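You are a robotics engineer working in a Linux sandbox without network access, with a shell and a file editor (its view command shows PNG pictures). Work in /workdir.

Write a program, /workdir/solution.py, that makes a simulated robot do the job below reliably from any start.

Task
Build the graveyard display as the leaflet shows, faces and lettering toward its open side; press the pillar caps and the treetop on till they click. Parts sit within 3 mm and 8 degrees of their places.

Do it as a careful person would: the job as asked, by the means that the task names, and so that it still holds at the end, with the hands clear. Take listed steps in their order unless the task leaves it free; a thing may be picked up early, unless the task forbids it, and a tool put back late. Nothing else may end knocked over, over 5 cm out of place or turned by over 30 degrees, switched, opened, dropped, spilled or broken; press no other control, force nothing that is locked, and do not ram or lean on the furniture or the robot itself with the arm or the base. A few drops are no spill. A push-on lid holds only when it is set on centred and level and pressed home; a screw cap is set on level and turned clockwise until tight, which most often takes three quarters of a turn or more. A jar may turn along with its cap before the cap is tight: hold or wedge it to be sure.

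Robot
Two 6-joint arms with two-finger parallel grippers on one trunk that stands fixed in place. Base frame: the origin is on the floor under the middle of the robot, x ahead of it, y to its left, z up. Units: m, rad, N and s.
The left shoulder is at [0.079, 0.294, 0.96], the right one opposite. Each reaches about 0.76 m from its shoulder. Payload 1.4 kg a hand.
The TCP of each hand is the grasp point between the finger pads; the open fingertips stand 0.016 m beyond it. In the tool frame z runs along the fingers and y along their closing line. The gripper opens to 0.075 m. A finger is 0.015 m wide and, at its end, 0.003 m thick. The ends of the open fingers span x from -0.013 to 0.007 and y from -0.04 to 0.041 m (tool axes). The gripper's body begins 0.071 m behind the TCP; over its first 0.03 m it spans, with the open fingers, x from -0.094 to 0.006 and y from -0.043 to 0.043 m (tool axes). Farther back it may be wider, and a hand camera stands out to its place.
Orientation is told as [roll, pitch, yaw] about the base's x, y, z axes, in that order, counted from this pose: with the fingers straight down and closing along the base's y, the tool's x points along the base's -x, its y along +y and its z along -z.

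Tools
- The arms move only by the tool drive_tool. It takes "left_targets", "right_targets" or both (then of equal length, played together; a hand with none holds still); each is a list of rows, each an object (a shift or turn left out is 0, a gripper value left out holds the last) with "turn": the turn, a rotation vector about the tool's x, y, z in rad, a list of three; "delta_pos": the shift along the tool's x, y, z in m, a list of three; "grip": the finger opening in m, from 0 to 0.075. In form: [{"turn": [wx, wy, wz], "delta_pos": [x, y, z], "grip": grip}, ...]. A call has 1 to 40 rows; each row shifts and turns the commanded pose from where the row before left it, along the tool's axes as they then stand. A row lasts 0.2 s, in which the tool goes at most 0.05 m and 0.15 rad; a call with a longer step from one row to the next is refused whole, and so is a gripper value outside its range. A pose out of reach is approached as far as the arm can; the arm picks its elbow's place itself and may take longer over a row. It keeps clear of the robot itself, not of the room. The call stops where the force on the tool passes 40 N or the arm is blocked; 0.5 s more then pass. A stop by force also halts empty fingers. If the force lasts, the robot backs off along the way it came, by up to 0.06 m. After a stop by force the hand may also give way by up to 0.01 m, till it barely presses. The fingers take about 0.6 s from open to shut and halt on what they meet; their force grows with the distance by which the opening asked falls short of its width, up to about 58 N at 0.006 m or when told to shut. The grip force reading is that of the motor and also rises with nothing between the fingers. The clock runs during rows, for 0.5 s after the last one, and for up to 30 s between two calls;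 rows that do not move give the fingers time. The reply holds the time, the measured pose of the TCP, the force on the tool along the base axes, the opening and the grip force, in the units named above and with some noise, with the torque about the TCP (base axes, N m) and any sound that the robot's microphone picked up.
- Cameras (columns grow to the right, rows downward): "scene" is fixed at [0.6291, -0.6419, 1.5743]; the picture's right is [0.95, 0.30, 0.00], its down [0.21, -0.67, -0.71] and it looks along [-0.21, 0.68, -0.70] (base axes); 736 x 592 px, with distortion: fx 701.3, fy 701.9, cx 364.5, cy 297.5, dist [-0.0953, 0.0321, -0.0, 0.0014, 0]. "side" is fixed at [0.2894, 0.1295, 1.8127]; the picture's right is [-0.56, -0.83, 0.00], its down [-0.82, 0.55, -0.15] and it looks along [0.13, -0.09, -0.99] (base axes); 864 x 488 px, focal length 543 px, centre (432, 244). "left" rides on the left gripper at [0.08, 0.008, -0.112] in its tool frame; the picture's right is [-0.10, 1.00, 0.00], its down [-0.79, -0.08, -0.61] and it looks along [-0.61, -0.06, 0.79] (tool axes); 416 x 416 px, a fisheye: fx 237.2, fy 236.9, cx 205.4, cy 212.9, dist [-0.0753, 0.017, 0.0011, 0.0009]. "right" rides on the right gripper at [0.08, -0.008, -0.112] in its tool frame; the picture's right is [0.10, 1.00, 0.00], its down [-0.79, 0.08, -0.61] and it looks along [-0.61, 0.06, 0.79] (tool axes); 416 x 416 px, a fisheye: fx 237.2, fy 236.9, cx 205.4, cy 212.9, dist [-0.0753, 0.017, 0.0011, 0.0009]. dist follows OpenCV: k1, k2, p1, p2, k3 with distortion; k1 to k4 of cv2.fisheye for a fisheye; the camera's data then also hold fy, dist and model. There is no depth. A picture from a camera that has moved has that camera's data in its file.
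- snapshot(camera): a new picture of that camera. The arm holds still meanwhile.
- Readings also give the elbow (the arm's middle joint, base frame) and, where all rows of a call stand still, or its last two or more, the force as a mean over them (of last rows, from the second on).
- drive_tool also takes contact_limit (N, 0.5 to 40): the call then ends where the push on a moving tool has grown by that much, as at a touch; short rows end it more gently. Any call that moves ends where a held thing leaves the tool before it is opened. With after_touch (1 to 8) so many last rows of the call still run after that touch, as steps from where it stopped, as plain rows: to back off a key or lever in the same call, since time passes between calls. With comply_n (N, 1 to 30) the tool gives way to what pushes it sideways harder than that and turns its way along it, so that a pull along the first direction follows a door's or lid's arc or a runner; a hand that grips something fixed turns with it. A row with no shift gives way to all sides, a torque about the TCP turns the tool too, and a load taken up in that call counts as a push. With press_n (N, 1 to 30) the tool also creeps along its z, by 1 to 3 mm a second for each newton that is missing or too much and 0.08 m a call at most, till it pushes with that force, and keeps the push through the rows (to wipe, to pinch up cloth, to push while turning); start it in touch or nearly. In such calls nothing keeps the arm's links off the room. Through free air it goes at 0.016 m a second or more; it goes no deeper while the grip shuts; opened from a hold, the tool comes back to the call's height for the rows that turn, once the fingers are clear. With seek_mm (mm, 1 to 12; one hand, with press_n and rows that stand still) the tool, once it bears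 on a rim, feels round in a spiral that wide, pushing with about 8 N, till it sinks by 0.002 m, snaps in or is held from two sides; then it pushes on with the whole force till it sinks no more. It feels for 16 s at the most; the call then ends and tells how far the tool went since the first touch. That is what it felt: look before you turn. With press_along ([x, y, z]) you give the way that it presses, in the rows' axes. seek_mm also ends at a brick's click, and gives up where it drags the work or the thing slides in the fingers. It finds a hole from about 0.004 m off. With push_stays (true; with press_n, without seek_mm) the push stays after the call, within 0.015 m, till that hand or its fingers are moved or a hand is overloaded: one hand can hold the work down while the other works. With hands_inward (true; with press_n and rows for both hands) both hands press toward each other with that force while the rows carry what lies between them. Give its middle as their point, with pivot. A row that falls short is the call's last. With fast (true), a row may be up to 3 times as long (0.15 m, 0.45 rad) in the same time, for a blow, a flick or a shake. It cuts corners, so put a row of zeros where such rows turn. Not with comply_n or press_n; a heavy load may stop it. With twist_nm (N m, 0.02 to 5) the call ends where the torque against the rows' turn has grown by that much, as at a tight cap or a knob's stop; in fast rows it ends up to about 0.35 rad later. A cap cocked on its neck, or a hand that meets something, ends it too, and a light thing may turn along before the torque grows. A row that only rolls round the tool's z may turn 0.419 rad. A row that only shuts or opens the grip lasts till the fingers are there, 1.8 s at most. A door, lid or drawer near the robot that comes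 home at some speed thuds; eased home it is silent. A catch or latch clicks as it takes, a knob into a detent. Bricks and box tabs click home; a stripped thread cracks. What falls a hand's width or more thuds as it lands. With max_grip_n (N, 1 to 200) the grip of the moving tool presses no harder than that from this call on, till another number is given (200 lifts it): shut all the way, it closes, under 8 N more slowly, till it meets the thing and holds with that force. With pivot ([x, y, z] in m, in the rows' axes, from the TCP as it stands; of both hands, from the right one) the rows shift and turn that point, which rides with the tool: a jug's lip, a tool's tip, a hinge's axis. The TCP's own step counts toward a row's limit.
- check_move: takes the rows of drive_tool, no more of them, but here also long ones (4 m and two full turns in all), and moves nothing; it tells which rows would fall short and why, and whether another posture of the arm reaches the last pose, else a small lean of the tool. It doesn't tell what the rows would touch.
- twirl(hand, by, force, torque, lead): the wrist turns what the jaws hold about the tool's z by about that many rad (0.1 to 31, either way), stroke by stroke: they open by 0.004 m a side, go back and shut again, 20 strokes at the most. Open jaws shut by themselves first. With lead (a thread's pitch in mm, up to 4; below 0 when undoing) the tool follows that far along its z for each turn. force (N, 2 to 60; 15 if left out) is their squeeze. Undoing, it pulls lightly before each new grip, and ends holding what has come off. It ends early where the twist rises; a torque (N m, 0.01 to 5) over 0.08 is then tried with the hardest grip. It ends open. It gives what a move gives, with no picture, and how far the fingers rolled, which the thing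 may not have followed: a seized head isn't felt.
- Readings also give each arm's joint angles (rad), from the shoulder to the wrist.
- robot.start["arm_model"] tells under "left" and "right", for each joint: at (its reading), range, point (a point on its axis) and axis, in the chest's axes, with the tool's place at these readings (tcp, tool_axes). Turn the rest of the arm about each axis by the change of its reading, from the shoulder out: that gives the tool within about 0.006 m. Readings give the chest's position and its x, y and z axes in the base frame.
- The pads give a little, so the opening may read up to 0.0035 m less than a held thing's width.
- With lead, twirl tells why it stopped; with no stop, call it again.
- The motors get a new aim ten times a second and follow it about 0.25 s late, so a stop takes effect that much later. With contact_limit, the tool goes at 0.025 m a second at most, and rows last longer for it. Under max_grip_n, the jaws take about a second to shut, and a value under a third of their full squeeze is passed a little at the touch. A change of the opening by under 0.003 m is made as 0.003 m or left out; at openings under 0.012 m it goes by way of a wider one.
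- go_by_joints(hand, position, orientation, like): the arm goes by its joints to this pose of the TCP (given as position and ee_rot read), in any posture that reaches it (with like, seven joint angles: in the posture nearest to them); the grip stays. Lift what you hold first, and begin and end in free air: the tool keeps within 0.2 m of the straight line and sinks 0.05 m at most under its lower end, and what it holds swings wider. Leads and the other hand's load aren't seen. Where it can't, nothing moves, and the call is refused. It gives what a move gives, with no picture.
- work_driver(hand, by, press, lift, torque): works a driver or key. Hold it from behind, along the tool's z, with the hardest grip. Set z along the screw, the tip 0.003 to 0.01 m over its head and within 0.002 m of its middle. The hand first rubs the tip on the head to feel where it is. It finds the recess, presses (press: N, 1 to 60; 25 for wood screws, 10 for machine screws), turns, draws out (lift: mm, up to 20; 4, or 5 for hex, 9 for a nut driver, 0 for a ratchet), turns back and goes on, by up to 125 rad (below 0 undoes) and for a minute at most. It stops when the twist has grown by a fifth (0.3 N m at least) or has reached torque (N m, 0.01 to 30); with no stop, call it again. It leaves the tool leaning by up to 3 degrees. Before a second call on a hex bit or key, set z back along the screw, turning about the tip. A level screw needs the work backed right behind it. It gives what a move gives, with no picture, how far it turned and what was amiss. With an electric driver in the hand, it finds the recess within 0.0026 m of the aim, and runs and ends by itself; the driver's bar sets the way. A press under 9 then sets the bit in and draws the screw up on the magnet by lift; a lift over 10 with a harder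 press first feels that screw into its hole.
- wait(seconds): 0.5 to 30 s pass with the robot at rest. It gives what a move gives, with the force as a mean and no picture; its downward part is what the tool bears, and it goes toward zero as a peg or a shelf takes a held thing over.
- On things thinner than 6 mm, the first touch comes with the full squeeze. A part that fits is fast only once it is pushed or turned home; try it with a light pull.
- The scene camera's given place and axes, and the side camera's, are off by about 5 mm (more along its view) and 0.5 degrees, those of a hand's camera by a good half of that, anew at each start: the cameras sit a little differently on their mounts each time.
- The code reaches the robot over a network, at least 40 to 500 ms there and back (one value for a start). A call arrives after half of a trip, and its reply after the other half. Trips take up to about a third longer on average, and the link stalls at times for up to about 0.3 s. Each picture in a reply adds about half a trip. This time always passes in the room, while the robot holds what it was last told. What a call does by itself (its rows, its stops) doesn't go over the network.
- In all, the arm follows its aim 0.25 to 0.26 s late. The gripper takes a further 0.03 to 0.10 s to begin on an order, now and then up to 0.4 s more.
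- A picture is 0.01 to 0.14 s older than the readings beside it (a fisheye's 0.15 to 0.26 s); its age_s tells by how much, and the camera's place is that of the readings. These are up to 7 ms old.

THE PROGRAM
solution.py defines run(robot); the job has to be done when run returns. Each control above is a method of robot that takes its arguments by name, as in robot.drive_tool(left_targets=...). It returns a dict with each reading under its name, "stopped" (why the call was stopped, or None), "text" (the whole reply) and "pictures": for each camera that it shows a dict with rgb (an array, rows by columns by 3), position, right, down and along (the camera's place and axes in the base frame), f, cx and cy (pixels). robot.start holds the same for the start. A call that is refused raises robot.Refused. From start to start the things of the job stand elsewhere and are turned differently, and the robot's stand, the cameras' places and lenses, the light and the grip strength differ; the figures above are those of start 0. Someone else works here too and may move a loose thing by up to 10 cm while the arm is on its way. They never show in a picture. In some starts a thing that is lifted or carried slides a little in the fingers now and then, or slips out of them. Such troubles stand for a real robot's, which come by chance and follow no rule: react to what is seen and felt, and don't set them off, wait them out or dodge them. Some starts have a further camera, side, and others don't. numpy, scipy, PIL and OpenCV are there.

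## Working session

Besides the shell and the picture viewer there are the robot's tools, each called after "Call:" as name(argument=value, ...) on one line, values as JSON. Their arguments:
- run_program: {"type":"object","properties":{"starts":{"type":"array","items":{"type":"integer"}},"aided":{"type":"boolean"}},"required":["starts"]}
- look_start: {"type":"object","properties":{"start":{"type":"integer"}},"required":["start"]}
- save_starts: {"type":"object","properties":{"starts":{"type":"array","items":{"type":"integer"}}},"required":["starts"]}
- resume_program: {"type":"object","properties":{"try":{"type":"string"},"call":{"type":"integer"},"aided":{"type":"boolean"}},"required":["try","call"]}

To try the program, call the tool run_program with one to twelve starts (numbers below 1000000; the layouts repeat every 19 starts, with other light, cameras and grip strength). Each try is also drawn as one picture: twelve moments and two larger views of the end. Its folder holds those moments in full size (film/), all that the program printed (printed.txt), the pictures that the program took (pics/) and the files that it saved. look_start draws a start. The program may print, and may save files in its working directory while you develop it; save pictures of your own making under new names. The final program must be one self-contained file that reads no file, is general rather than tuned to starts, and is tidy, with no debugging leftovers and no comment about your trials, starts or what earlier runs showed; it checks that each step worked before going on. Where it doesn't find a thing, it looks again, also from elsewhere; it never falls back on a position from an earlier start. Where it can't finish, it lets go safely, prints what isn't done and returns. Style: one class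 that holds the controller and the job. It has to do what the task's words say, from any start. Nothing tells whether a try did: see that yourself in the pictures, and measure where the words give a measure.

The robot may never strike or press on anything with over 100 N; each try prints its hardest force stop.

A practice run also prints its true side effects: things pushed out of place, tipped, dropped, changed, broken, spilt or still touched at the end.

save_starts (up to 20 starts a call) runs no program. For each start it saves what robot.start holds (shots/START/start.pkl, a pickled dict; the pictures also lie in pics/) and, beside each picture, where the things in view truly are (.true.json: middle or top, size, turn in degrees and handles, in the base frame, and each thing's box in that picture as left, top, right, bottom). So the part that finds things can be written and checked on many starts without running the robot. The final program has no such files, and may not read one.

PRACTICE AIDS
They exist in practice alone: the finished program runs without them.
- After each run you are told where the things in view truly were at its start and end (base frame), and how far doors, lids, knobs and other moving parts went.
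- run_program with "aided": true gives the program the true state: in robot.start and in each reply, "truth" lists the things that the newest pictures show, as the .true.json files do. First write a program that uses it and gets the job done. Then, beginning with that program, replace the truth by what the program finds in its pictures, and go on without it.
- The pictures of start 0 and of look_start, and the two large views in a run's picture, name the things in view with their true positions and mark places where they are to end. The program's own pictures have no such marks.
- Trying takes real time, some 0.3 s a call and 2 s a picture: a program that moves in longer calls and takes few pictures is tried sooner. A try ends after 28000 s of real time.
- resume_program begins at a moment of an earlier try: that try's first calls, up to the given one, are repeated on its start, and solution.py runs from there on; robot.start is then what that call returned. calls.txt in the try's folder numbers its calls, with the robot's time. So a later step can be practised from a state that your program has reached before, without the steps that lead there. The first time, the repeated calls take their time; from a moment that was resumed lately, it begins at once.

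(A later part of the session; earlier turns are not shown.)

```bash
cd /workdir && cat src/i_job.py src/d_grasps.py
```

```text
    # ------------------------------------------------------------ moving the plinth within reach

    def hardship(self, places):
        """For poses of the plinth: how hard the arms would find it to fill the open seats."""
        roots = np.array([arm.root.place[:2, 3] for arm in self.arms])
        fetching = (np.maximum(np.linalg.norm(roots - self.where(self.rack)[:2, 3], axis=1) - 0.56, 0) / 0.05) ** 2
        total = np.zeros(len(places))
        for seat in SEATS:
            if self.done(seat):
                continue
            if seat.kind.name == "fence":
                strains = [self.strain(arm, (places @ seat.place)[:, None] @ FENCE_HOLDS)[1].min(1) for arm in self.arms]
                total += np.minimum(np.min(strains + (fetching - fetching.min())[:, None], 0), 30)
            else:
                distances = np.linalg.norm((places @ seat.place)[:, None, :2, 3] - roots, axis=-1).min(1)
                total += (np.maximum(distances - (0.5 if seat.clicks else 0.54), 0) / (0.04 if seat.clicks else 0.06)) ** 2
        return total

    def better_place(self):
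        """A shift of the plinth that is worth making and the parts in its way, or None."""
        here, bench = self.where(self.plinth), self.where(self.rack)
        now = self.hardship(here[None])[0]
        if now < (12 if self.drags else 5):
            return None
        grid = np.stack(np.meshgrid(np.arange(-0.03, 0.42, 0.01), np.arange(-0.175, 0.02, 0.01), [0]), -1).reshape(-1, 3)
        shifts = (apply(bench, grid) - here[:3, 3]) * [1, 1, 0]
        places = np.array([shifted(here, shift) for shift in shifts])
        corners = (inverse(bench) @ places) @ np.array([(x * MM, y * MM, 0, 1) for x, y in CORNERS.values()]).T
        costs = self.hardship(places) + 6 * np.linalg.norm(shifts, axis=1) + (np.maximum(-0.225 - corners[:, 1].min(1), 0) / 0.015) ** 4
        shifts, costs = shifts[costs < now], costs[costs < now]
        ways = np.linspace(0, 1, 7)[:, None, None, None] * (shifts @ here[:3, :3])[:, None, :2]
        blockers = []
        for thing in self.things:
            points = thinned(apply(inverse(here) @ self.where(thing), thing.kind.points)[:, :2], 0.012)
            if thing is self.leaflet:
                points = apply(inverse(here) @ self.where(thing), np.linspace((-0.21, 0, 0), (0.21, 0, 0), 30))[:, :2]
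            if thing.lost or thing is self.plinth or thing.parent is self.plinth:
                continue
            room = np.abs(points - ways).max(-1).min(-1) - 0.084
            if thing in self.parts and thing.parent is None:
                blocking = (room.min(0) < np.minimum(0.012, room[0] - 0.002)) | (room[-1] < 0.012)
                blockers.append((thing, blocking))
                costs = costs + 0.7 * blocking
            else:
                costs = costs + np.where(room.min(0) < np.minimum(0.008, room[0] - 0.001), np.inf, 0)
        if not len(costs) or costs.min() > now - 2:
            return None
        best = costs.argmin()
        self.note("drag", shifts[best] * 1e3, now, costs[best], [thing.kind.name for thing, blocking in blockers if blocking[best]])
        return shifts[best], [thing for thing, blocking in blockers if blocking[best]]

    def drag(self, shift):
        """Slide the plinth, holding it by two free pegs or by a part that stands in a square pocket."""
        self.busy, options = self.plinth, []
        riders = [thing for thing in self.things if thing is self.plinth or thing.parent is self.plinth]
        carriers = {name for seat in SEATS if seat.name in self.seated for name in seat.on}
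        for handle in [self.plinth] + [thing for name, thing in self.seated.items() if name not in carriers
                                       and thing.kind.name in ("mound", "headstone", "pillar")]:
            grasps = grasp_table(handle.kind)
            station = self.source_station(handle, grasps)
            station.costs += self.make_station(grasps, shifted(station.place, shift)).costs
            station.checked = np.isinf(station.costs)
            for index, arm in enumerate(self.arms):
                self.check_station(station, grasps, index, np.zeros(len(grasps.costs)), self.obstacles([handle]))
                costs = np.where(station.checked[index], station.costs[index], np.inf)
                for choice in zip(*np.unravel_index(np.argsort(costs, None)[:5], costs.shape)):
                    move = make_move(arm, grasps, *choice)
                    move.thing, move.cost = handle, costs[choice]
                    postures = self.strain(arm, (shifted(station.place, shift) @ move.grasp)[None])[0]
                    if np.isfinite(move.cost) and self.room_for(arm, postures, move.opening, self.obstacles(riders))[0] > 2 * MM:
                        options.append(move)
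        if not options:
            raise RuntimeError("the plinth cannot be brought within reach")
        move = min(options, key=lambda move: move.cost)
        self.note("handle", move.thing.kind.name, move.arm.name, move.cost, move.width * 1e3)
        self.pinch(move.thing, move)
        arm, start = move.arm, self.where(move.arm)
        self.glide(arm, shifted(start, shift), 4 + int(norm(shift) / 0.008), 1, free=False)
        place = self.where(arm) @ inverse(start) @ self.where(self.plinth)
        self.reset(self.plinth, None, pose((*place[:2, 3], TABLE), rot_z(yaw_of(place))), (2, 2, 0, 0, 0, 2))
        self.release(arm, move.opening)
        self.drags += 1
        self.need_plinth(self.snapshot(arm))

    # ------------------------------------------------------------ the job

    def done(self, seat):
        thing = self.seated.get(seat.name)
        if thing and seat.name == "treetop":
            return thing.fast and norm((thing.place[:3, 3] - seat.place[:3, 3])[:2]) < 2.5 * MM
        return bool(thing)

    def locked(self, seat):
        """Whether a seat's part carries another, or is shut in by a cap."""
        return any(seat.name in other.on or other.clicks and set(other.on) & set(seat.on)
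                   for other in SEATS if other.name in self.seated and other is not seat)

    def take_stock(self):
        """Count the parts as seated that sit in their seats."""
        for seat in SEATS:
            thing = self.occupant(seat)
            if (seat.name not in self.seated and thing and self.sits(thing, seat) and all(name in self.seated for name in seat.on)
                    and (thing.fast or seat.kind.name != "cap")):
                self.attach(thing, self.plinth)
                self.seated[seat.name] = thing

    def second_opinion(self, view, thing):
        """The step from where a part on the plinth is taken to be to where one view shows it, or None if it is not there.

        What the view cannot tell is not a number."""
        known = self.covariance.copy()
        self.loosen(thing, SEAT_DOUBT)
        found, self.covariance = self.fit(view, thing), known
        if not found or found.misfit > 0.9 or found.backing < -0.1:
            return None
        camera = self.relate(self.plinth, view.arm.camera)[0]
        scaled = both(camera[:3, :3]) * (SEAT_DOUBT * UNITS)[:, None]
        left = np.diag(np.linalg.inv(np.eye(6) + scaled @ found.information @ scaled.T))
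        self.note("opinion", thing, found, np.where(left < 0.5, difference(camera @ found.place, thing.place) / UNITS, np.nan))
        return np.where(left < 0.5, difference(camera @ found.place, thing.place), np.nan)

    def audit(self):
        """Look at the display from several sides and count out the parts that most views show to be amiss."""
        seats = [seat for seat in SEATS if seat.name in self.seated]
        middles = np.array([apply(self.where(self.seated[seat.name]), seat.kind.shape.middle) for seat in seats])
        opinions = {seat.name: [] for seat in seats}
        for view in islice(self.views_of(middles + Z * 0.012, np.ones((len(seats), len(SIDES))), self.arms, 0.18), 4):
            for seat in seats:
                if not self.plinth.lost and self.in_plain_sight(view, self.seated[seat.name]):
                    opinions[seat.name].append(self.second_opinion(view, self.seated[seat.name]))
        self.doubtful = self.plinth.lost
        for seat in seats[::-1]:
            thing, steps = self.seated[seat.name], [step for step in opinions[seat.name] if step is not None]
            thing.place = nudged(thing.place, np.nanmedian(steps + [np.zeros(6)], 0))
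            self.note("placed", thing, seat, self.sits(thing, seat), len(steps), len(opinions[seat.name]))
            if thing.fast or self.locked(seat):
                continue
            if len(opinions[seat.name]) > 2 * len(steps):
                self.lose(thing)
            elif not self.sits(thing, seat):
                self.loosen(thing, SEAT_DOUBT)
                self.unseat(thing)

    def fill(self, seat):
        """Make the next move toward filling a seat."""
        things = [arm.held for arm in self.arms if arm.held] or [
            thing for thing in self.parts if thing.kind is seat.kind and not thing.lost and thing not in self.seated.values()]
        if not things:
            raise RuntimeError(f"no {seat.kind.name} is to be found")
        if not things[0].faced and things[0].parent not in self.arms:
            self.busy = things[0]
            self.inspect(things[0])
        if things[0].faced:
            spins = FACE_SPINS[::3] if seat.name == "treetop" else FACE_SPINS[:1]
            self.carry(things, self.seat_pose(seat) @ spins, seat)
        else:
            spots = self.free_spots(things[0], self.obstacles(things))
            self.carry(things, [pose((x, y, TABLE), rot_z(yaw * DEG)) for x, y in spots for yaw in (-110, -90, -70)])

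    def step(self):
        """Do the next thing that the job needs. Tells whether there was any."""
        self.busy, self.reserved = None, []
        held = [arm.held for arm in self.arms if arm.held]
        if not self.surveyed:
            self.survey()
            return True
        if self.plinth.lost:
            self.search(self.plinth)
            return True
        self.take_stock()
        seat = next((seat for seat in SEATS if not self.done(seat)), None)
        stage = "whole" if seat is None else seat.kind.name if seat.kind.name in ("pillar", "cap") else None
        lost = [thing for thing in self.parts if thing.lost and thing.searches < (4 if seat and thing.kind is seat.kind else 2)]
        strays = [thing for thing in self.parts if not thing.lost and thing not in self.seated.values() and not held
                  and np.all(np.abs(apply(self.relate(self.plinth, thing)[0], thing.shape.middle)[:2]) < 0.09)]
        patience = len(self.seated) + sum(thing.failures for thing in self.parts)
        better = seat and self.plinth.failures < 3 + patience and self.better_place()
        if better:
            swept = [apply(shifted(self.where(self.plinth), k * better[0]), self.plinth.shape.solids[0].corners) for k in (0, 1)]
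            self.reserved = [make_obstacle(model([solid(np.vstack(swept) / MM, "grass")]), np.eye(4), 0.012)]
        if self.doubtful and self.seated:
            self.audit()
        elif held and (better or seat is None or held[0].kind is not seat.kind or held[0].setbacks > 1 and held[0].setbacks % 3 != 1):
            self.carry(held)
        elif lost and not held:
            self.search(min(lost, key=lambda thing: thing.searches))
        elif stage and stage not in self.audited and not held:
            self.audit()
            if all(self.done(other) for other in SEATS[:SEATS.index(seat) if seat else None]):
                self.audited.add(stage)
        elif seat is None:
            return False
        elif any(thing.kind is not seat.kind for thing in strays):
            self.carry([thing for thing in strays if thing.kind is not seat.kind][:1])
        elif better and better[1]:
            self.carry(better[1])
        elif better:
            self.drag(better[0])
        elif seat.name in self.seated:
            self.press_treetop(seat)
        else:
            self.fill(seat)
        return True

    def blame(self, thing):
        """Count a failure against a thing. After every second one a loose part is looked for anew."""
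        thing.failures += 1
        thing.setbacks += 1
        if thing.failures % 2 == 0 and thing in self.parts and thing.parent not in self.arms and thing not in self.seated.values():
            self.lose(thing)

    def build(self):
        """Work until the display stands, or until too much has gone wrong."""
        troubles, shaken = 0, False
        for _ in range(200):
            self.note("keep", "")
            try:
                if shaken:
                    shaken = False
                    for arm in self.arms:
                        self.retreat(arm)
                if not self.step():
                    break
            except Exception as trouble:
                self.note("trouble", trouble)
                print(f"Setback: {trouble}.")
                troubles, shaken = troubles + 1, True
                if self.busy:
                    self.blame(self.busy)
                if troubles > 30:
                    break
        self.finish()

    def let_go(self, arm):
        """Lower what the hand holds until it touches, and release it."""
        if arm.held:
            lowest = apply(self.where(arm.held), arm.held.shape.corners)[:, 2].min()
            self.glide(arm, shifted(self.where(arm), Z * (TABLE - lowest)), 12, free=False, contact_limit=8)
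            self.release(arm, arm.gap + OPENING)

    def finish(self):
        """Let go, draw both hands clear and say what is not done."""
        for action, arm in product((self.let_go, self.retreat, self.park), self.arms):
            try:
                action(arm)
            except Exception as trouble:
                print(f"Setback with the {arm.name} arm: {trouble}.")
        undone = [seat.name for seat in SEATS if not self.done(seat)]
        print("Not done: " + ", ".join(undone) + "." if undone else "The graveyard display is built.")
# ---------------------------------------------------------------- room for the arm

def row_of_balls(start, end, radius, count):
    return np.c_[np.linspace(start, end, count), np.full(count, radius)] * MM


def finger_balls(fine):
    """Balls (x, y, z, radius) that cover the finger on the tool's +y side when the hand is shut."""
    tip, stem = hand_shape(1, 0).solids[:2]
    groups = [(skin(model([tip]), 0.0035 if fine else 0.01), 0), (skin(model([stem]), 0.009 if fine else 0.02), 1.5 * MM)]
    return np.vstack([np.c_[points, np.full(len(points), radius)] for points, radius in groups]
                     + [row_of_balls((-70, y, -67), (-96, y, -67), 6, 4) for y in (8, 20)])


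FINGER_BALLS = {fine: finger_balls(fine) for fine in (False, True)}
PALM_BALLS = np.vstack([row_of_balls((-2, y, -81), (-88, y, -81), 12, 6) for y in (-34, -12, 12, 34)]
                       + [row_of_balls((-44, 0, -100), (-44, 0, -175), 32, 4), row_of_balls((-82, 0, -98), (0, 0, 0), 18, 1)])
LINK_BALLS = [(1, row_of_balls((0, 0, 130), (0, 0, 264), 42, 4)), (2, row_of_balls((-55, 0, 30), (-60, 0, 245), 38, 7)),
              (3, row_of_balls((0, 0, 40), (-62, 0, 68), 43, 2))]
WRIST_SWAY = np.float32(7 * MM)


def hand_balls(sides, gap, fine):
    """Balls that cover the hand, with the camera as it sits on the given sides, in the tool's frame."""
    finger = FINGER_BALLS[fine] + [0, gap / 2, 0, 0]
    cameras = [row_of_balls((-10, 0, -112), (75, 8 * side, -121), 8, 9) for side in sides]
    cameras += [row_of_balls((88.5, 9 * side, -123), (0, 0, 0), 17, 1) for side in sides]
    return np.vstack([finger, finger * [1, -1, 1, 1], PALM_BALLS] + cameras)


def lowest_of_hand(tools, gaps):
    """Roughly, the height of the hand's lowest point in each of many poses."""
    ups, fingers = tools[:, 2], np.array([(6.3, 2.7, 15.5), (-4.8, 2.7, 15.5), (-20.9, 5.3, -4.3), (-100, 22, -63)]) * MM
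    heights = ups[:, ::2] @ fingers[:, ::2].T - np.abs(ups[:, 1:2]) * (fingers[:, 1] + gaps[:, None] / 2)
    return ups[:, 3] + np.minimum(heights.min(1), ups[:, :3] @ (0.0885, 0, -0.123) - 0.02)


def carried(places, balls):
    """The middles of the balls for each of many poses, as x, y and z tables."""
    rows = np.moveaxis(places[:, :3], 1, 0).astype(np.float32)
    return rows @ np.c_[balls[:, :3], np.ones(len(balls))].T.astype(np.float32)


def make_obstacle(shape, place, margin=0.0):
    solids = moved(shape.solids, place)
    lows, highs = (np.array([pick(part.corners, 0) for part in solids]) for pick in (np.min, np.max))
    return Record(solids=solids, lows=lows, highs=highs, margin=margin)


def clearance(middles, radii, obstacles, horizon=0.02):
    """For each row of balls, the least room between them and the obstacles, up to a horizon."""
    room = np.full(middles.shape[1], horizon)
    low, high = (middles - radii).min(2), (middles + radii).max(2)
    for obstacle in obstacles:
        reach = horizon + obstacle.margin
        start, end = obstacle.lows.min(0)[:, None] - reach, obstacle.highs.max(0)[:, None] + reach
        rows = np.flatnonzero(np.all((high > start) & (low < end), 0))
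        if not len(rows):
            continue
        near = middles[:, rows]
        row, ball = np.nonzero(np.all((near + radii > start[..., None]) & (near - radii < end[..., None]), 0))
        points = near[:, row, ball]
        gaps = np.full(len(row), reach)
        for part, start, end in zip(obstacle.solids, obstacle.lows, obstacle.highs):
            boxed = np.maximum(start[:, None] - points, points - end[:, None]).max(0) - radii[ball]
            close = np.flatnonzero(boxed < gaps)
            outside = (part.normals @ points[:, close] - part.offsets[:, None]).max(0) - radii[ball[close]]
            gaps[close] = np.minimum(gaps[close], np.maximum(outside, boxed[close]))
        np.minimum.at(room, rows[row], gaps - obstacle.margin)
    return room


# ---------------------------------------------------------------- grasps

PAD_SPOTS = np.array([(-0.5, 0, 10.5), (-2, 0, 4), (0.3, 0, 13.5)]) * MM
PAD_EDGE = np.array([4.5, 0, 11]) * MM
OPENING = 9 * MM
WIDE = 75 * MM
STAND_OFF = 45 * MM
HOVER = 26 * MM
FINGERTIPS = np.array([0.75, 0, 15.5]) * MM
FORK = np.array([0, -1.5, 20.5]) * MM
FORK_PRESSES = np.array([pose(FORK, hand_turn(yaw * DEG, 15 * DEG)) @ pose(-FINGERTIPS) for yaw in (0, 180, 50, 230, 117, 297)])
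FENCE_HOLDS = np.array([pose((x, 0, 0.039), hand_turn(yaw * DEG, tilt * DEG)) @ pose(-PAD_SPOTS[0])
                        for x, yaw, tilt in product((-0.03, 0, 0.03), (0, 180), (0, 20, 40))])
PAST_TWIGS = [((0, 0, z), closing + 180 * (tilt > 0), tilt, 17)
              for z, closing, tilt in product((4, 6), range(-6, 10, 3), (-57, -54, -51, -48, -34, -31, 70, 73, 76, 79))]
FENCE_SQUEEZE = 3.05 * MM
FENCE_LEANS = (0, -8, 8, -14, 14, -19, 19, -23, 23, -26, 26, -30, 30)


def pad_spots(kind):
    """Where on the pads a kind may be held. The pads' very ends would squeeze a rod out."""
    return PAD_SPOTS[:{"fence": 1, "trunk": 2}.get(kind.name, 3)]


def room_round(kind, tools, gaps, back):
    """The room that the fingers, opened so wide and drawn back so far, have beside the thing that they pinch."""
    room, own = np.zeros(len(tools)), [make_obstacle(kind.bulk, np.eye(4))]
    for gap in np.unique(gaps):
        balls, alike = hand_balls((-1, 1), gap, True), np.flatnonzero(gaps == gap)
        for rows in np.array_split(alike, 1 + len(alike) // 300):
            room[rows] = clearance(carried(tools[rows] @ pose(-Z * back), balls), balls[:, 3], own, 0.002)
    return room


def make_grasps(kind, families):
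    """A table of pinches by family and variant. Any variant of a family leaves the thing held alike.

    A family gives the hold and poses askew to it from which the thing settles into it, the width, and the spot on the pads."""
    tools, widths, spots = (np.array(column) for column in zip(*families))
    kept = room_round(kind, tools[:, 0], widths, 0) > -1.6 * MM
    tools, widths, spots = tools[kept], widths[kept], spots[kept]
    skews = np.linalg.norm(np.cross(tools[:, :, :3, 1], tools[:, :1, :3, 1]), axis=-1)
    openings = widths[:, None] + OPENING + np.round(12 * skews) * 2 * MM
    middles = tools[:, 0, :3, 3] + (tools[:, 0, :3, :3] @ spots[..., None])[..., 0]
    costs = (spots[:, 2:] > 12 * MM) + skews / (8 * DEG) + (skews / 0.36) ** 6 + (8 + 60 * skews) * np.abs(middles[:, :1])
    costs += 250 * np.abs(middles[:, 1:2]) * (kind.name != "plinth")
    costs += 1.2 * (np.abs(tools[:, :1, 0] @ CAMERA_MOUNTS[1][:, 3]) < 0.095) * (kind.name == "fence")
    for column, back in product(range(tools.shape[1]), (0, 0.012, 0.026)):
        rows = np.flatnonzero(np.isfinite(costs[:, 0] + costs[:, column]))
        room = room_round(kind, tools[rows, column], openings[rows, column], back)
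        costs[rows, column] += np.where(room > 0.3 * MM, 2 - room / MM, np.inf)
    kept = np.isfinite(costs[:, 0])
    columns = np.tile(np.arange(tools.shape[1]), kind.turns)
    spins = np.repeat([pose(rotation=rot_z(2 * np.pi * k / kind.turns)) for k in range(kind.turns)], tools.shape[1], 0)
    return Record(tools=spins @ tools[kept][:, columns], held=spins @ tools[kept, :1], openings=openings[kept][:, columns],
                  costs=costs[kept][:, columns], widths=widths[kept], spots=spots[kept], leaning=columns > 0, spins=spins)


def grasp_table(kind):
    """The usual ways to pinch a kind."""
    if not kind.grasps:
        leans, pinches, families = FENCE_LEANS if kind.name == "fence" else (0,), PAST_TWIGS * (kind.name == "treetop"), []
        for middle, yaw, width in kind.pinches:
            yaws = np.arange(12, 372, 15) if yaw is None else np.arange(yaw, yaw + 360, 90 if kind.turns == 4 else 180)
            pinches += product([middle], yaws[yaws - yaws[0] < 360 / kind.turns], range(-180, 180, 10), [width])
        for (middle, closing, tilt, width), spot in product(pinches, pad_spots(kind)):
            attitude = hand_turn((closing - 90) * DEG, tilt * DEG)
            tools = [pose(np.multiply(middle, MM), rot_x(lean * DEG) @ attitude) @ pose(-spot) for lean in leans]
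            families.append((tools, width * MM, spot))
        kind.grasps = make_grasps(kind, families)
    return kind.grasps


def settled_lines(kind, yaw, lines):
    """For fingers that close askew along these lines of a thing's frame: the lines along which they end up holding it."""
    bearings = np.arctan2(lines[:, 1], lines[:, 0])
    if yaw is not None:
        bearings -= wrap(bearings - yaw * DEG, np.pi / 2 if kind.turns == 4 else np.pi)
    return np.c_[np.cos(bearings), np.sin(bearings), np.zeros(len(lines))]


def with_hold(grasps, hold, width, spot):
    """The table with a hand's present hold as its first family."""
    tools, row = grasps.spins @ hold, np.zeros(len(grasps.spins))
    first = dict(tools=tools, held=tools, openings=row + width + OPENING, costs=row, widths=width, spots=spot)
    return Record(leaning=grasps.leaning, **{name: np.concatenate([[value], getattr(grasps, name)]) for name, value in first.items()})


def make_move(arm, grasps, family, variant):
    return Record(arm=arm, width=grasps.widths[family], spot=grasps.spots[family],
                  grasp=grasps.tools[family, variant], held=grasps.held[family, variant],
                  opening=grasps.openings[family, variant], leaning=grasps.leaning[variant])


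def approaches(tools, rise):
    """The tool poses, and poses on the ways to them along the fingers and from above."""
    return np.array([tools] + [way for k in (0.4, 1) for way in (tools @ pose(-Z * k * STAND_OFF), pose(Z * k * rise) @ tools)])


def resting(shape, rotation, x, y, floor=TABLE):
    """The pose of a shape that is turned so and lies on a floor with its middle over x, y."""
    middle = rotation @ shape.middle
    return pose((x - middle[0], y - middle[1], floor - (shape.corners @ rotation[2]).min()), rotation)
```

```bash
cd /workdir && ls runs/058_start216 | head -30; cat tools/lines.sh; tools/lines.sh 058_start216 130 225 230
```

```text
calls.txt
film
film.png
lenses.pkl
moves.pkl
pics
printed.txt
solution.py
state_0000.pkl
state_0036.pkl
state_0052.pkl
state_0067.pkl
state_0081.pkl
state_0096.pkl
state_0105.pkl
state_0125.pkl
state_0149.pkl
state_0173.pkl
state_0185.pkl
state_0190.pkl
state_0201.pkl
state_0207.pkl
state_0217.pkl
state_0223.pkl
state_0234.pkl
state_0247.pkl
state_0261.pkl
state_0274.pkl
state_0283.pkl
state_0288.pkl
#!/bin/bash
# lines.sh RUN from to
awk -v a=$2 -v b=$3 'NF>1 && $1+0>=a && $1+0<=b' /workdir/runs/$1/printed.txt | sed 's/  */ /g' | cut -c1-${4:-130}
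132 landed [0.7 1.0 2.0 -0.3 -0.7 -0.2] [-1.3 -0.1 0.3]
133 grip 28.4 of 30.0, 50.5 N
135 orange pumpkin q0.47 s0.7 b1.00 held [-1.2 -0.0 21.7]
138 orange pumpkin q0.49 s1.1 b1.00 held [-0.8 -0.1 21.9]
138 plinth q0.09 s2.2 b0.83 
140 hover [-0.6 -0.0 7.6] aside [0.0 0.0] F 0.27
141 orange pumpkin q0.48 s1.0 b1.00 held [-0.8 0.0 21.7]
141 plinth q0.08 s1.3 b0.85 
143 hover [-1.0 -0.0 0.7] aside [0.0 0.0] F 0.3
144 try [-1.0 -0.0 -6.3] aside [0.0 0.0] F 0.5
146 orange pumpkin q0.49 s0.9 b1.00 held [-0.8 0.1 21.6]
146 down [-0.5 0.1 -0.1] aside [0.0 0.0] F 3.63
149 plinth q0.10 s1.4 b0.88 
149 orange pumpkin q0.40 s1.5 b0.92 
149 PLACED orange pumpkin [-0.2 0.0 0.1 -0.1 0.2 0.2] True
149 PLAN t406 cpu42 mound [394.6 15.2] right cost 3.7 to mound tilts 20 20 w32 z19 lean False
151 mound q0.15 s1.3 b0.57 
153 landed [-0.7 -0.1 1.1 0.0 -0.0 0.3] [-1.1 -1.1 0.6]
154 grip 30.8 of 32.0, 50.2 N
156 mound q0.16 s1.2 b1.00 held [8.9 -0.0 31.9]
158 mound q0.17 s0.3 b1.00 held [8.4 -0.0 31.7]
158 plinth q0.10 s2.0 b0.78 
160 hover [-0.6 -0.3 7.2] aside [0.0 0.0] F 0.34
161 mound q0.15 s0.7 b1.00 held [8.2 -0.1 31.9]
161 plinth q0.11 s1.2 b0.76 
163 hover [-1.2 -0.0 0.6] aside [0.0 0.0] F -0.2
164 try [0.4 0.6 -1.3] aside [0.0 0.0] F 3.0
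167 hover [0.1 -0.8 0.8] aside [0.0 -0.2] F 0.7
168 try [0.5 -0.7 -4.6] aside [0.0 -0.2] F 0.7
170 mound q0.17 s1.4 b1.00 held [8.2 -0.1 31.7]
170 down [-0.4 -0.3 -0.1] aside [0.0 -0.2] F 4.67
173 plinth q0.11 s1.0 b0.78 
173 mound q0.20 s1.2 b0.47 
173 PLACED mound [-0.1 -0.1 -0.1 -0.3 0.2 0.5] True
173 PLAN t454 cpu45 cross [773.9 -139.7] right cost 9.7 to cross tilts 69 68 w12 z53 lean True
175 cross q0.15 s3.2 b0.14 
177 landed [0.6 1.0 -0.1 0.1 -0.2 0.2] [-3.4 -0.1 0.9]
178 grip 11.4 of 12.0, 16.2 N
180 pull 2.50 11.20 15.40 [0.2 1.1 7.5 0.2 0.0 0.2]
181 pull 3.20 11.20 15.50 [0.7 0.9 8.4 0.3 -0.2 0.3]
182 pull 3.90 11.20 15.50 [9.4 2.4 27.8 0.9 -3.9 0.3]
185 cross q0.21 s3.8 b1.00 held [52.9 0.0 29.9]
185 PLAN t484 cpu46 cross [778.8 -141.7] right cost 6.9 to cross tilts 69 65 w12 z53 lean False
187 cross q0.24 s3.5 b1.00 held [51.8 -0.1 31.9]
187 plinth q0.14 s1.9 b0.65 
189 hover [-0.9 -0.9 6.4] aside [0.0 0.0] F 0.33
190 cross q0.22 s2.9 b1.00 held [51.8 0.0 32.3]
190 TROUBLE the cross's place is not in sight
193 plinth q0.17 s1.4 b0.67 
193 stand q0.17 s2.7 b0.51 
193 opinion yellow pumpkin q0.30 s0.9 b0.83 [0.4 0.1 nan -1.1 -1.7 nan]
193 opinion orange pumpkin q0.49 s0.4 b0.73 [nan -0.2 0.2 -0.7 -0.1 nan]
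193 opinion mound q0.38 s2.9 b0.41 [nan -0.5 nan -1.4 4.7 -0.5]
196 plinth q0.14 s1.9 b0.74 
196 rack q0.39 s1.3 b0.09 
196 opinion yellow pumpkin q0.19 s1.5 b0.84 [nan 0.4 0.3 1.1 3.8 nan]
196 opinion orange pumpkin q0.42 s1.4 b0.89 [-0.0 nan 0.7 3.1 1.2 nan]
196 opinion mound q0.22 s1.2 b0.57 [-0.4 nan 0.3 -2.1 -0.8 2.4]
198 plinth q0.14 s1.0 b0.75 
198 stand q0.14 s1.4 b0.31 
198 opinion yellow pumpkin q0.29 s1.4 b0.81 [0.4 nan nan 2.9 -1.6 nan]
198 opinion orange pumpkin q0.41 s1.0 b0.75 [nan nan 0.6 1.4 -1.8 nan]
198 opinion mound q0.29 s2.0 b0.49 [0.2 nan -0.9 -3.7 -1.0 -3.3]
201 plinth q0.11 s1.3 b0.80 
201 opinion yellow pumpkin q0.27 s1.2 b0.73 [0.1 nan nan -3.2 -0.6 nan]
201 opinion orange pumpkin q0.53 s1.0 b0.75 [nan -0.1 0.5 -1.3 -1.9 nan]
201 opinion mound q0.34 s1.3 b0.49 [-0.8 -0.3 nan -2.4 1.2 -0.8]
201 PLACED mound [-0.3 -0.4 -0.1 -0.4 -3.2 0.0] True 4 4
201 PLACED orange pumpkin [-0.3 -0.1 0.6 -0.1 0.1 0.2] True 4 4
201 PLACED yellow pumpkin [0.4 0.2 0.4 0.0 -0.5 0.2] True 4 4
201 PLAN t544 cpu50 cross [238.3 -449.2] right cost 6.7 to cross tilts 15 63 w12 z53 lean False
204 cross q0.21 s2.0 b1.00 held [51.6 0.2 32.6]
204 plinth q0.13 s0.7 b0.67 
206 hover [-2.4 -0.2 6.5] aside [0.0 0.0] F 0.29
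207 cross q0.20 s1.5 b1.00 held [52.0 0.4 32.3]
207 TROUBLE the cross's place is not in sight
210 plinth q0.10 s1.3 b0.77 
210 rack q0.34 s1.0 b0.17 
210 stand q0.12 s0.7 b0.41 
210 opinion yellow pumpkin q0.31 s1.1 b0.86 [0.0 0.5 nan 2.3 1.2 nan]
210 opinion orange pumpkin q0.47 s1.7 b0.83 [0.2 nan 0.7 3.7 -2.0 nan]
210 opinion mound q0.21 s1.0 b0.64 [-0.0 nan nan -2.0 -0.7 -0.5]
212 plinth q0.08 s0.9 b0.80 
212 stand q0.15 s1.2 b0.59 
212 opinion yellow pumpkin q0.24 s0.8 b0.88 [0.3 -0.2 nan -1.9 -0.1 nan]
212 opinion mound q0.39 s1.7 b0.24 [-1.1 0.4 nan 0.9 3.2 0.1]
214 plinth q0.12 s1.4 b0.75 
214 rack q0.40 s1.0 b0.19 
214 stand q0.16 s2.0 b0.69 
214 opinion yellow pumpkin q0.24 s1.1 b0.80 [nan 0.3 0.6 -0.0 nan nan]
214 opinion orange pumpkin q0.43 s1.3 b0.59 [nan -0.0 0.4 0.6 3.3 nan]
214 opinion mound q0.18 s0.9 b0.37 [nan 0.4 0.8 1.7 -0.5 -0.5]
217 plinth q0.10 s2.6 b0.81 
217 stand q0.16 s0.7 b0.63 
217 opinion yellow pumpkin q0.26 s0.9 b0.87 [0.1 -0.1 nan -2.2 0.9 nan]
217 opinion orange pumpkin q0.60 s1.2 b0.42 [0.5 0.0 nan -0.0 -3.0 nan]
217 opinion mound q0.27 s1.4 b0.69 [-0.3 1.2 nan 2.2 0.1 0.3]
217 PLACED mound [-0.5 -0.0 0.3 -0.4 -1.7 0.0] True 4 4
217 PLACED orange pumpkin [-0.1 -0.1 1.1 1.1 -0.3 0.2] True 3 3
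217 PLACED yellow pumpkin [0.5 0.2 0.7 0.2 -0.0 0.2] True 4 4
217 PLAN t599 cpu54 aside cross [517.7 -96.2] right cost 3.8 to [599.8 -260.4] tilts 7 63 w12 z53 lean False
219 cross q0.24 s1.5 b1.00 held [51.7 0.5 32.2]
223 cross q0.98 s3.3 b-0.19 
223 TROUBLE the cross is not where it was
```

```bash
cd /workdir && python tools/pic.py 058_start216 187 190 207 274 && cat src/f_find.py
```

```text
299 299
    # ------------------------------------------------------------ finding things

    def survey(self):
        """Find the bench and everything on it, and learn the arms' flaws on the way."""
        for arm in self.arms:
            self.park(arm)
        views, need = [], None
        for arm in self.arms:
            views.append(self.overview(arm))
            self.find_leaflet(views)
            cells = self.ground(0.02)
            need = np.ones(len(cells))[:, None] * np.ones(len(SIDES)) if need is None else need
            views += islice(self.views_of(cells, need, [arm]), 7)
            self.find_leaflet(views)
            self.park(arm)
        for latest in (views, views[len(views) // 2:]):
            for thing, share in self.discover(latest, False):
                if thing.parent is None and share < 0.6:
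                    self.lose(thing)
        if any(thing.lost for thing in self.parts):
            self.discover(views, True)
        self.surveyed = True

    def overview(self, arm):
        """A view from high up in which the plinth and the bench are recognised."""
        for number, (bearing, tilt) in enumerate(((-40, 25), (-25, 35), (-55, 25), (-35, 10))):
            place = arm_root(arm.side)[:3, 3] + rot_z(arm.side * bearing * DEG) @ (0.32, 0, 0.02)
            self.travel(arm, pose(place, hand_turn(arm.side * (bearing + 15) * DEG, tilt * DEG)), WIDE, 3)
            view = self.snapshot(arm)
            if number == 0:
                self.study_hand(view)
            if self.watch_plinth(view) and (not self.rack.lost or self.find_bench(view)):
                return self.observe(view, False)
        raise RuntimeError("the plinth and the bench are not in sight")

    def watch_plinth(self, view):
        """Track the plinth in a view or, if that is from high enough, look for it anew. Tells whether the view shows it."""
        height = view.pose[2, 3] - TABLE
        if not self.plinth.lost:
            expect(view, self.scene(view, self.parts + [self.plinth]))
            if self.in_sight(view, self.plinth) < 1500 or height < LOW_VIEW:
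                return False
            self.loosen(self.plinth, (0.1, 0.1, 0, 0, 0, 0.05))
            if self.track(view, self.plinth, (5, 5, 0, 0, 0, 3)):
                return True
        if height < HIGH_VIEW:
            return False
        dots, self.plinth.lost = self.plinth.kind.dots, True
        expect(view, self.scene(view, self.parts))
        grid = np.array([pose((x, y, TABLE)) for x in np.arange(0.24, 0.84, 0.03) for y in np.arange(-0.45, 0.5, 0.03)])
        starts = best_of([view], dots, grid, 1) @ FACE_SPINS[:18:6]
        place = best_of([view], dots, climb([view], dots, starts, sliding(25, 15), self.chance, 30), 1)
        place = best_of([view], dots, climb([view], dots, place @ FACE_SPINS[::18], tumbling(4, 2), self.chance, 40), 1)[0]
        gain, covered, _ = support([view], dots, place[None])[:, 0]
        if gain < 0.35 * covered or covered < 2500:
            return False
        self.reset(self.plinth, None, pose((*place[:2, 3], TABLE), rot_z(yaw_of(place))), (25, 25, 0, 0, 0, 4))
        self.plinth.lost = not self.track(view, self.plinth, (5, 5, 0, 0, 0, 3))
        return not self.plinth.lost

    def find_bench(self, view):
        """Find the table with its rack and stand, on which the plinth lies."""
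        expect(view, self.scene(view))
        view.explained[:] = 0.5
        middle = self.where(self.plinth)[:3, 3]
        grid = np.array([pose(middle, rot_z(yaw * DEG)) @ pose((-x, -y, 0)) for yaw in range(-170, 0, 10)
                         for x in np.arange(0, 0.45, 0.03) for y in np.arange(-0.16, 0.06, 0.03)])
        places = climb([view], LANDMARKS, best_of([view], LANDMARKS, grid, 6), sliding(15, 4), self.chance, 24)
        place = best_of([view], LANDMARKS, places, 1)
        gain, covered, _ = support([view], LANDMARKS, place)[:, 0]
        self.note("bench", place[0, :3, 3] * 1e3, yaw_of(place[0]) / DEG, gain, covered)
        if gain < 0.1 * covered:
            return False
        self.reset(self.rack, None, place[0], (5, 5, 0, 0, 0, 1.5))
        self.reset(self.stand, None, place[0] @ STAND_ON_BENCH, (6, 6, 0, 0, 0, 2))
        return True

    def find_leaflet(self, views):
        self.recall(views, [self.leaflet])
        starts = self.where(self.rack) @ np.array([pose((x, 0.095, 0)) for x in (0.14, 0.22)])
        places = climb(views, LEAFLET_FOOT, starts, sliding(20, 2), self.chance, 20, 10)
        self.reset(self.leaflet, None, best_of(views, LEAFLET_FOOT, places, 1)[0], (3, 3, 0, 0, 0, 1))

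    def recall(self, views, without=()):
        """Bring earlier views up to date with what is known now."""
        for view in views:
            view.pose = self.where(self.rack) @ view.from_rack
            expect(view, self.scene(view, without))

    def observe(self, view, with_plinth=True):
        """Learn from a view what it tells of the known things."""
        if with_plinth:
            self.watch_plinth(view)
        for holder in (self.rack, self.stand):
            if not self.surveyed:
                self.adopt([view], self.seat_guesses([slot for slot in SLOTS if getattr(self, slot.base) is holder]))
            expect(view, self.scene(view, self.parts + [holder]))
            if self.in_sight(view, holder) > 1000:
                self.track(view, holder, (0, 0, 0, 0, 0, 0))
        self.notice_gaps(view)
        view.from_rack = self.relate(self.rack, view.arm.camera)[0]
        return view

    def ground(self, spacing):
        """A grid of points just above the table, the plinth, the rack and the stand."""
        grid = np.stack(np.meshgrid(np.arange(-0.122, 0.56, spacing), np.arange(-0.245, 0.245, spacing), [0], indexing="ij"), -1)
        points = apply(self.where(self.rack), grid.reshape(-1, 3))
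        for holder in (self.plinth, self.rack, self.stand):
            body, local = holder.shape.solids[0].corners, apply(inverse(self.where(holder)), points)
            points[np.all(np.abs(local[:, :2]) < body.max(0)[:2], 1) & (not holder.lost), 2] = TABLE + body[:, 2].max()
        return points + Z * GROUND_RISE

    def views_of(self, points, need, arms, near=0.22):
        """Yield views, each from where a camera sees most of the points from the sides that are still needed."""
        while True:
            options = [self.vantage(arm, points, need, near) for arm in arms]
            best = max(options, key=lambda option: option.worth * (1 if option.arm.parked else 1.3))
            if best.worth <= 0:
                return
            arm = best.arm
            need *= (1 - 0.85 * best.sights) * (1 - 0.4 * best.sights.max(1, keepdims=True))
            self.park(self.other(arm))
            self.travel(arm, best.tool, None if arm.held else WIDE, 3)
            yield self.observe(self.snapshot(arm))

    def vantage(self, arm, points, need, near):
        """The best of many random poses for an arm's camera."""
        count, chance = 1500, self.chance
        aims = points[chance.choice(len(points), count, p=need.sum(1) / need.sum())]
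        bearings = np.arctan2(*(aims - arm.root.place[:3, 3]).T[1::-1]) + chance.normal(0, 0.9, count)
        angles = np.c_[bearings, -chance.uniform(-0.3, 0.9, count), chance.normal(0, 0.25, count)]
        tools = np.tile(np.eye(4), (count, 1, 1))
        tools[:, :3, :3] = Rotation.from_euler("ZYX", angles).as_matrix() @ DOWNWARD
        rays = np.c_[chance.uniform(-0.5, 0.5, count), chance.uniform(-0.6, -0.1, count), np.ones(count)]
        rays *= (near * chance.uniform(0.7, 1.4, count) / np.linalg.norm(rays, axis=1))[:, None]
        tools[:, :3, 3] = aims - np.einsum("nij,nj->ni", tools[:, :3, :3], apply(arm.camera.place, rays))
        postures, strain = self.strain(arm, tools)
        lowest = TABLE + (0.095 if any(thing.lost for thing in self.things) else 0.04) + 0.05 * bool(arm.held)
        kept = np.flatnonzero((strain < 1.2) & (tools[:, 2, 3] > lowest))[:150]
        if len(kept):
            kept = kept[self.room_for(arm, postures[kept], WIDE, self.obstacles([arm.held]), False, horizon=0.03) > 0.022]
        if not len(kept):
            return Record(arm=arm, worth=0)
        blank, heights = self.blank_view(arm, np.eye(4), WIDE), self.heights([arm.held])
        blank.nearness = np.where(blank.usable, draw(arm.lens, [blank.hand], (0, 0, arm.lens.width, arm.lens.height), False)[0][0], 1e3).ravel()
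        best = Record(arm=arm, worth=0)
        for tool in tools[kept]:
            camera = tool @ arm.camera.place
            _, distances, clear = glimpse(blank, apply(inverse(camera), points).T)
            ways = (camera[:3, 3] - points) / distances[:, None]
            marks = points[:, None] + ways[:, None] * np.minimum(SIGHT_STEPS, distances[:, None])[..., None]
            clear &= np.all(heights[height_cells(marks)] < marks[..., 2], 1)
            sights = np.maximum(ways @ SIDES.T, 0) ** 3 * (clear * np.minimum(near / distances, 1) ** 2)[:, None]
            if np.sum(sights * need) > best.worth:
                best = Record(arm=arm, worth=np.sum(sights * need), tool=tool, sights=sights)
        return best

    def heights(self, without):
        """A map of how high the known things stand."""
        heights = np.zeros((HEIGHT_CELLS, HEIGHT_CELLS))
        for thing in self.things:
            if not thing.lost and thing not in without:
                points = apply(self.where(thing), thing.kind.points)
                np.maximum.at(heights, height_cells(points), points[:, 2])
        return heights

    def odd_sites(self, views, thorough):
        """Points of the ground over which the views show something that is not known: the middles of such spots, or all."""
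        ground, totals = self.ground(0.003), 0
        points = np.vstack([ground, ground + Z * 0.025]) if thorough else ground
        for view in views:
            panels = [Record(shape=thing.kind.bulk, place=inverse(view.pose) @ self.where(thing))
                      for thing in self.parts if thing.kind.name == "fence" and not thing.lost]
            barred = maximum_filter(draw(view.lens, panels, (0, 0, view.lens.width, view.lens.height), False)[1][0], 5).ravel()
            pixels, distances, clear = glimpse(view, apply(inverse(view.pose), points).T)
            vague = (barred[pixels] > 0) | (view.explained[pixels] == 0.75)
            weights = clear / np.maximum(distances, 0.2) ** 3
            totals = totals + weights * np.where(vague, [[0], [0.15]], [1 - view.explained[pixels], np.ones(len(points))])
        odd = (totals[0] > (0.6 if thorough else 0.8) * (totals[1] + 3)).reshape(1 + thorough, GROUND_COLUMNS, -1).any(0)
        odd = blurred(odd.astype(np.float32), 2.0)
        if not thorough:
            return thinned(ground[((odd == maximum_filter(odd, 5)) & (odd > 0.45)).ravel()], 0.008) - Z * GROUND_RISE
        ground, odd = ground.reshape(*odd.shape, 3)[::2, ::2].reshape(-1, 3), maximum_filter(odd, 5)[::2, ::2].ravel()
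        return ground[[k for k in np.argsort(-odd)[:250] if odd[k] > 0.4]] - Z * GROUND_RISE

    def missing(self, kind):
        return [thing for thing in self.parts if thing.kind is kind and thing.lost]

    def seat_guesses(self, seats):
        """Guesses that lost parts stand in those of the seats that are free."""
        guesses = []
        for seat in seats:
            base, kind = getattr(self, seat.base), seat.kind
            if self.missing(kind) and not base.lost and not self.occupant(seat) and all(name in self.seated for name in seat.on):
                spins = FACE_SPINS[::3] if kind.name in ("doll", "treetop") else FACE_SPINS[:1]
                guesses += [Record(kind=kind, place=self.seat_pose(seat) @ spin, weight=1.15, base=base,
                                   spreads=(0.4, 0.4, 1, 1.5, 1.5, 8 if len(spins) > 1 else 1)) for spin in spins]
        return guesses

    def occupant(self, seat):
        """The part that stands in or just over a seat, if any."""
        middle = apply(self.where(getattr(self, seat.base)), seat.place[:3, 3])
        for thing in self.parts:
            place = self.where(thing)
            if (thing.kind is seat.kind and not thing.lost and thing.parent not in self.arms
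                    and norm((place[:3, 3] - middle) * [1, 1, 0.4]) < 0.008 and lean_of(place) < 30 * DEG):
                return thing
        return None

    def site_guesses(self, views, kind, sites, ups):
        """Guesses that a part of this kind rests at one of the sites with one of these sides up (None for any)."""
        guesses, wanted = [], 4 + 3 * len(self.missing(kind))
        holders = self.obstacles([thing for thing in self.parts if thing not in self.seated.values()])
        paper = [make_obstacle(self.leaflet.shape, self.where(self.leaflet), 0.012 if kind.name == "ghost" else -0.005)]
        for up in ups:
            upright = up is kind.rests[0]
            if up is None:
                turns = Rotation.random(150, random_state=self.chance).as_matrix()
            else:
                turns = [rot_z(yaw * DEG) @ turn(least_turn(up, Z)) for yaw in np.arange(0, 360 / (kind.turns if upright else 1), 22.5)]
            places = np.array([pose(site) for site in sites])[:, None] @ np.array([resting(kind.shape, r, 0, 0, 0) for r in turns])
            gains, covered, _ = support(views, kind.dots, places.reshape(-1, 4, 4)).reshape(3, len(sites), -1)
            scores = np.maximum(gains, 0) ** 2 / (covered + 1)
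            chosen = [k for k in np.argsort(-scores.max(1))[:wanted] if scores[k].max() > 0]
            if chosen:
                size = max(4, 0.2 * kind.shape.radius / MM)
                starts = places[chosen, scores[chosen].argmax(1)]
                ends = (climb(views, kind.dots, starts, tumbling(size, 14), self.chance, 40, 14) if up is None
                        else climb(views, kind.dots, starts, sliding(size, 12), self.chance))
                spreads = (3, 3, 3, 10, 10, 10) if up is None else (2, 2, 0.1, 0.1, 0.1, 6) if upright else (2, 2, 1, 6, 6, 6)
                ends = ends[(clearance(carried(ends, kind.shape.middle[None]), np.zeros(1), holders) > -2 * MM)
                            & (clearance(carried(ends, kind.points), np.zeros(len(kind.points)), paper) > 0)]
                guesses += [Record(kind=kind, place=place, weight=0.7 if up is None else 1 if up is kind.usual else 0.8, base=None,
                                   spreads=spreads) for place in ends]
        return guesses

    def discover(self, views, thorough, any_way=False):
        """Give the lost parts the poses that account best for what the known scene leaves unexplained.

        A quick search thinks only of parts that rest as they usually do."""
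        self.recall(views)
        if not self.surveyed:
            self.adopt(views, self.seat_guesses(SLOTS))
        sites, guesses = self.odd_sites(views, thorough), self.seat_guesses(SEATS + SLOTS * self.surveyed)
        for kind in KINDS.values():
            if self.missing(kind) and len(sites):
                guesses += self.site_guesses(views, kind, sites, kind.rests + [None] * any_way if thorough else [kind.usual])
        found = self.adopt(views, guesses)
        if found and thorough and any(thing.lost for thing in self.parts):
            found += self.discover(views, thorough, any_way)
        return found

    def adopt(self, views, guesses):
        """Accept the guesses that hold up, the best first. Gives the parts found, and how plainly each shows."""
        accepted = []
        for guess in guesses:
            guess.rated, guess.score = -1, np.inf
        while guesses:
            guess = guesses.pop(int(np.argmax([guess.score for guess in guesses])))
            kind, middle = guess.kind, apply(guess.place, guess.kind.shape.middle)
            if not self.missing(kind) or sum(other is kind and norm(middle - point) < 0.008 for other, point in self.mirages) > 1:
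                continue
            if guess.rated < len(accepted):
                tables = [support([view], kind.dots, JITTERS @ guess.place) for view in views]
                guess.totals = sum(table[:, table[0].argmax()] for table in tables)
                guess.rated, guess.score = len(accepted), guess.weight * guess.totals[0]
                gain, covered, alike = guess.totals
                stocked = guess.base in (self.rack, self.stand) and not self.surveyed
                needed = 150 - min(covered, 130) if stocked else kind.vivid * max(120, 0.2 * covered)
                guesses += [guess] * bool(gain > needed and alike > 0.45 * covered)
                continue
            if guess.base is None:
                guess.place = best_turned(views, kind, guess.place, self.chance)
            thing = min(self.missing(kind), key=lambda thing: norm(self.where(thing)[:3, 3] - middle))
            self.reset(thing, guess.base, inverse(self.where(guess.base)) @ guess.place, guess.spreads)
            thing.faced = not kind.face
            self.note("found", thing, guess.totals)
            accepted.append((thing, guess.totals[0] / guess.totals[1] / kind.vivid))
            for view in views:
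                expect(view, [Record(shape=kind.shape, place=inverse(view.pose) @ guess.place)], False)
                self.read_face(view, thing)
        return accepted

    def search(self, thing):
        """Look for a lost thing: first near where it was, then, and after failures with it, all over the bench."""
        thing.searches += 1
        cells, effort = self.ground(0.02), min(thing.searches + thing.failures // 3, 4)
        distances = np.linalg.norm(cells[:, :2] - self.where(thing)[:2, 3], axis=1)
        need = np.exp(-0.5 * (distances / (0.06 * effort ** 1.5)) ** 2)[:, None] * np.ones(len(SIDES)) + 1e-4
        views = []
        for view in islice(self.views_of(cells, need, self.arms), 1 + 2 * effort):
            views.append(view)
            if not thing.lost:
                break
        if not self.plinth.lost:
            self.discover(views, True, thing.searches > 1)

    def read_face(self, view, thing):
        """Gather what a view tells of where a thing's face is."""
        if not thing.faced:
            thing.signs += np.max([face_evidence(view, thing.kind, shifted(self.where(thing), Z * rise) @ FACE_SPINS)
                                   for rise in (-2 * MM, 0, 2 * MM)], 0)

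    def inspect(self, thing):
        """Look at a thing from several sides, turning its model's face to where it most likely is, until that is plain."""
        middle = apply(self.where(thing), thing.shape.middle)
        options = np.arange(0, len(FACE_SPINS), 1 if thing.kind.name == "ghost" else len(FACE_SPINS) // 2)
        need = 0.4 + np.maximum(-SIDES @ self.where(thing)[:3, 1], 0)[None]
        for view in islice(self.views_of((middle + Z * 0.02)[None], need, self.arms, 0.17), 4):
            if self.screened(view, thing):
                continue
            self.find_again(view, thing, (6, 6, 0.3, 0.5, 0.5, 10))
            expect(view, self.scene(view))
            self.read_face(view, thing)
            best = options[blurred(np.tile(thing.signs, 3)[None], 1.0)[0, len(FACE_SPINS) + options].argmax()]
            thing.place, thing.signs = thing.place @ FACE_SPINS[best], np.roll(thing.signs, -best)
            rivals = thing.signs[options[np.abs(wrap(options, len(FACE_SPINS))) > 9]]
            self.note("signs", thing.kind.name, best * 5, thing.signs[0], rivals.max())
            if thing.signs[0] > rivals.max() + 0.35 and (len(options) == 2 or thing.signs[0] > 0.3):
                self.loosen(thing, (0.3, 0.3, 0, 0, 0, 6))
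                thing.faced = self.track(view, thing, (2, 2, 0.3, 0.5, 0.5, 10))
                self.note("faced", thing.kind.name, yaw_of(self.where(thing)) / DEG)
                return

    def find_again(self, view, thing, slack):
        """Track a thing that the view must show, unless something is in the way."""
        if thing.lost or not (self.screened(view, thing) or self.track(view, thing, slack)):
            self.mirages.append((thing.kind, apply(self.where(thing), thing.shape.middle)))
            self.lose(thing)
            raise RuntimeError(f"the {thing.kind.name} is not where it was")
```

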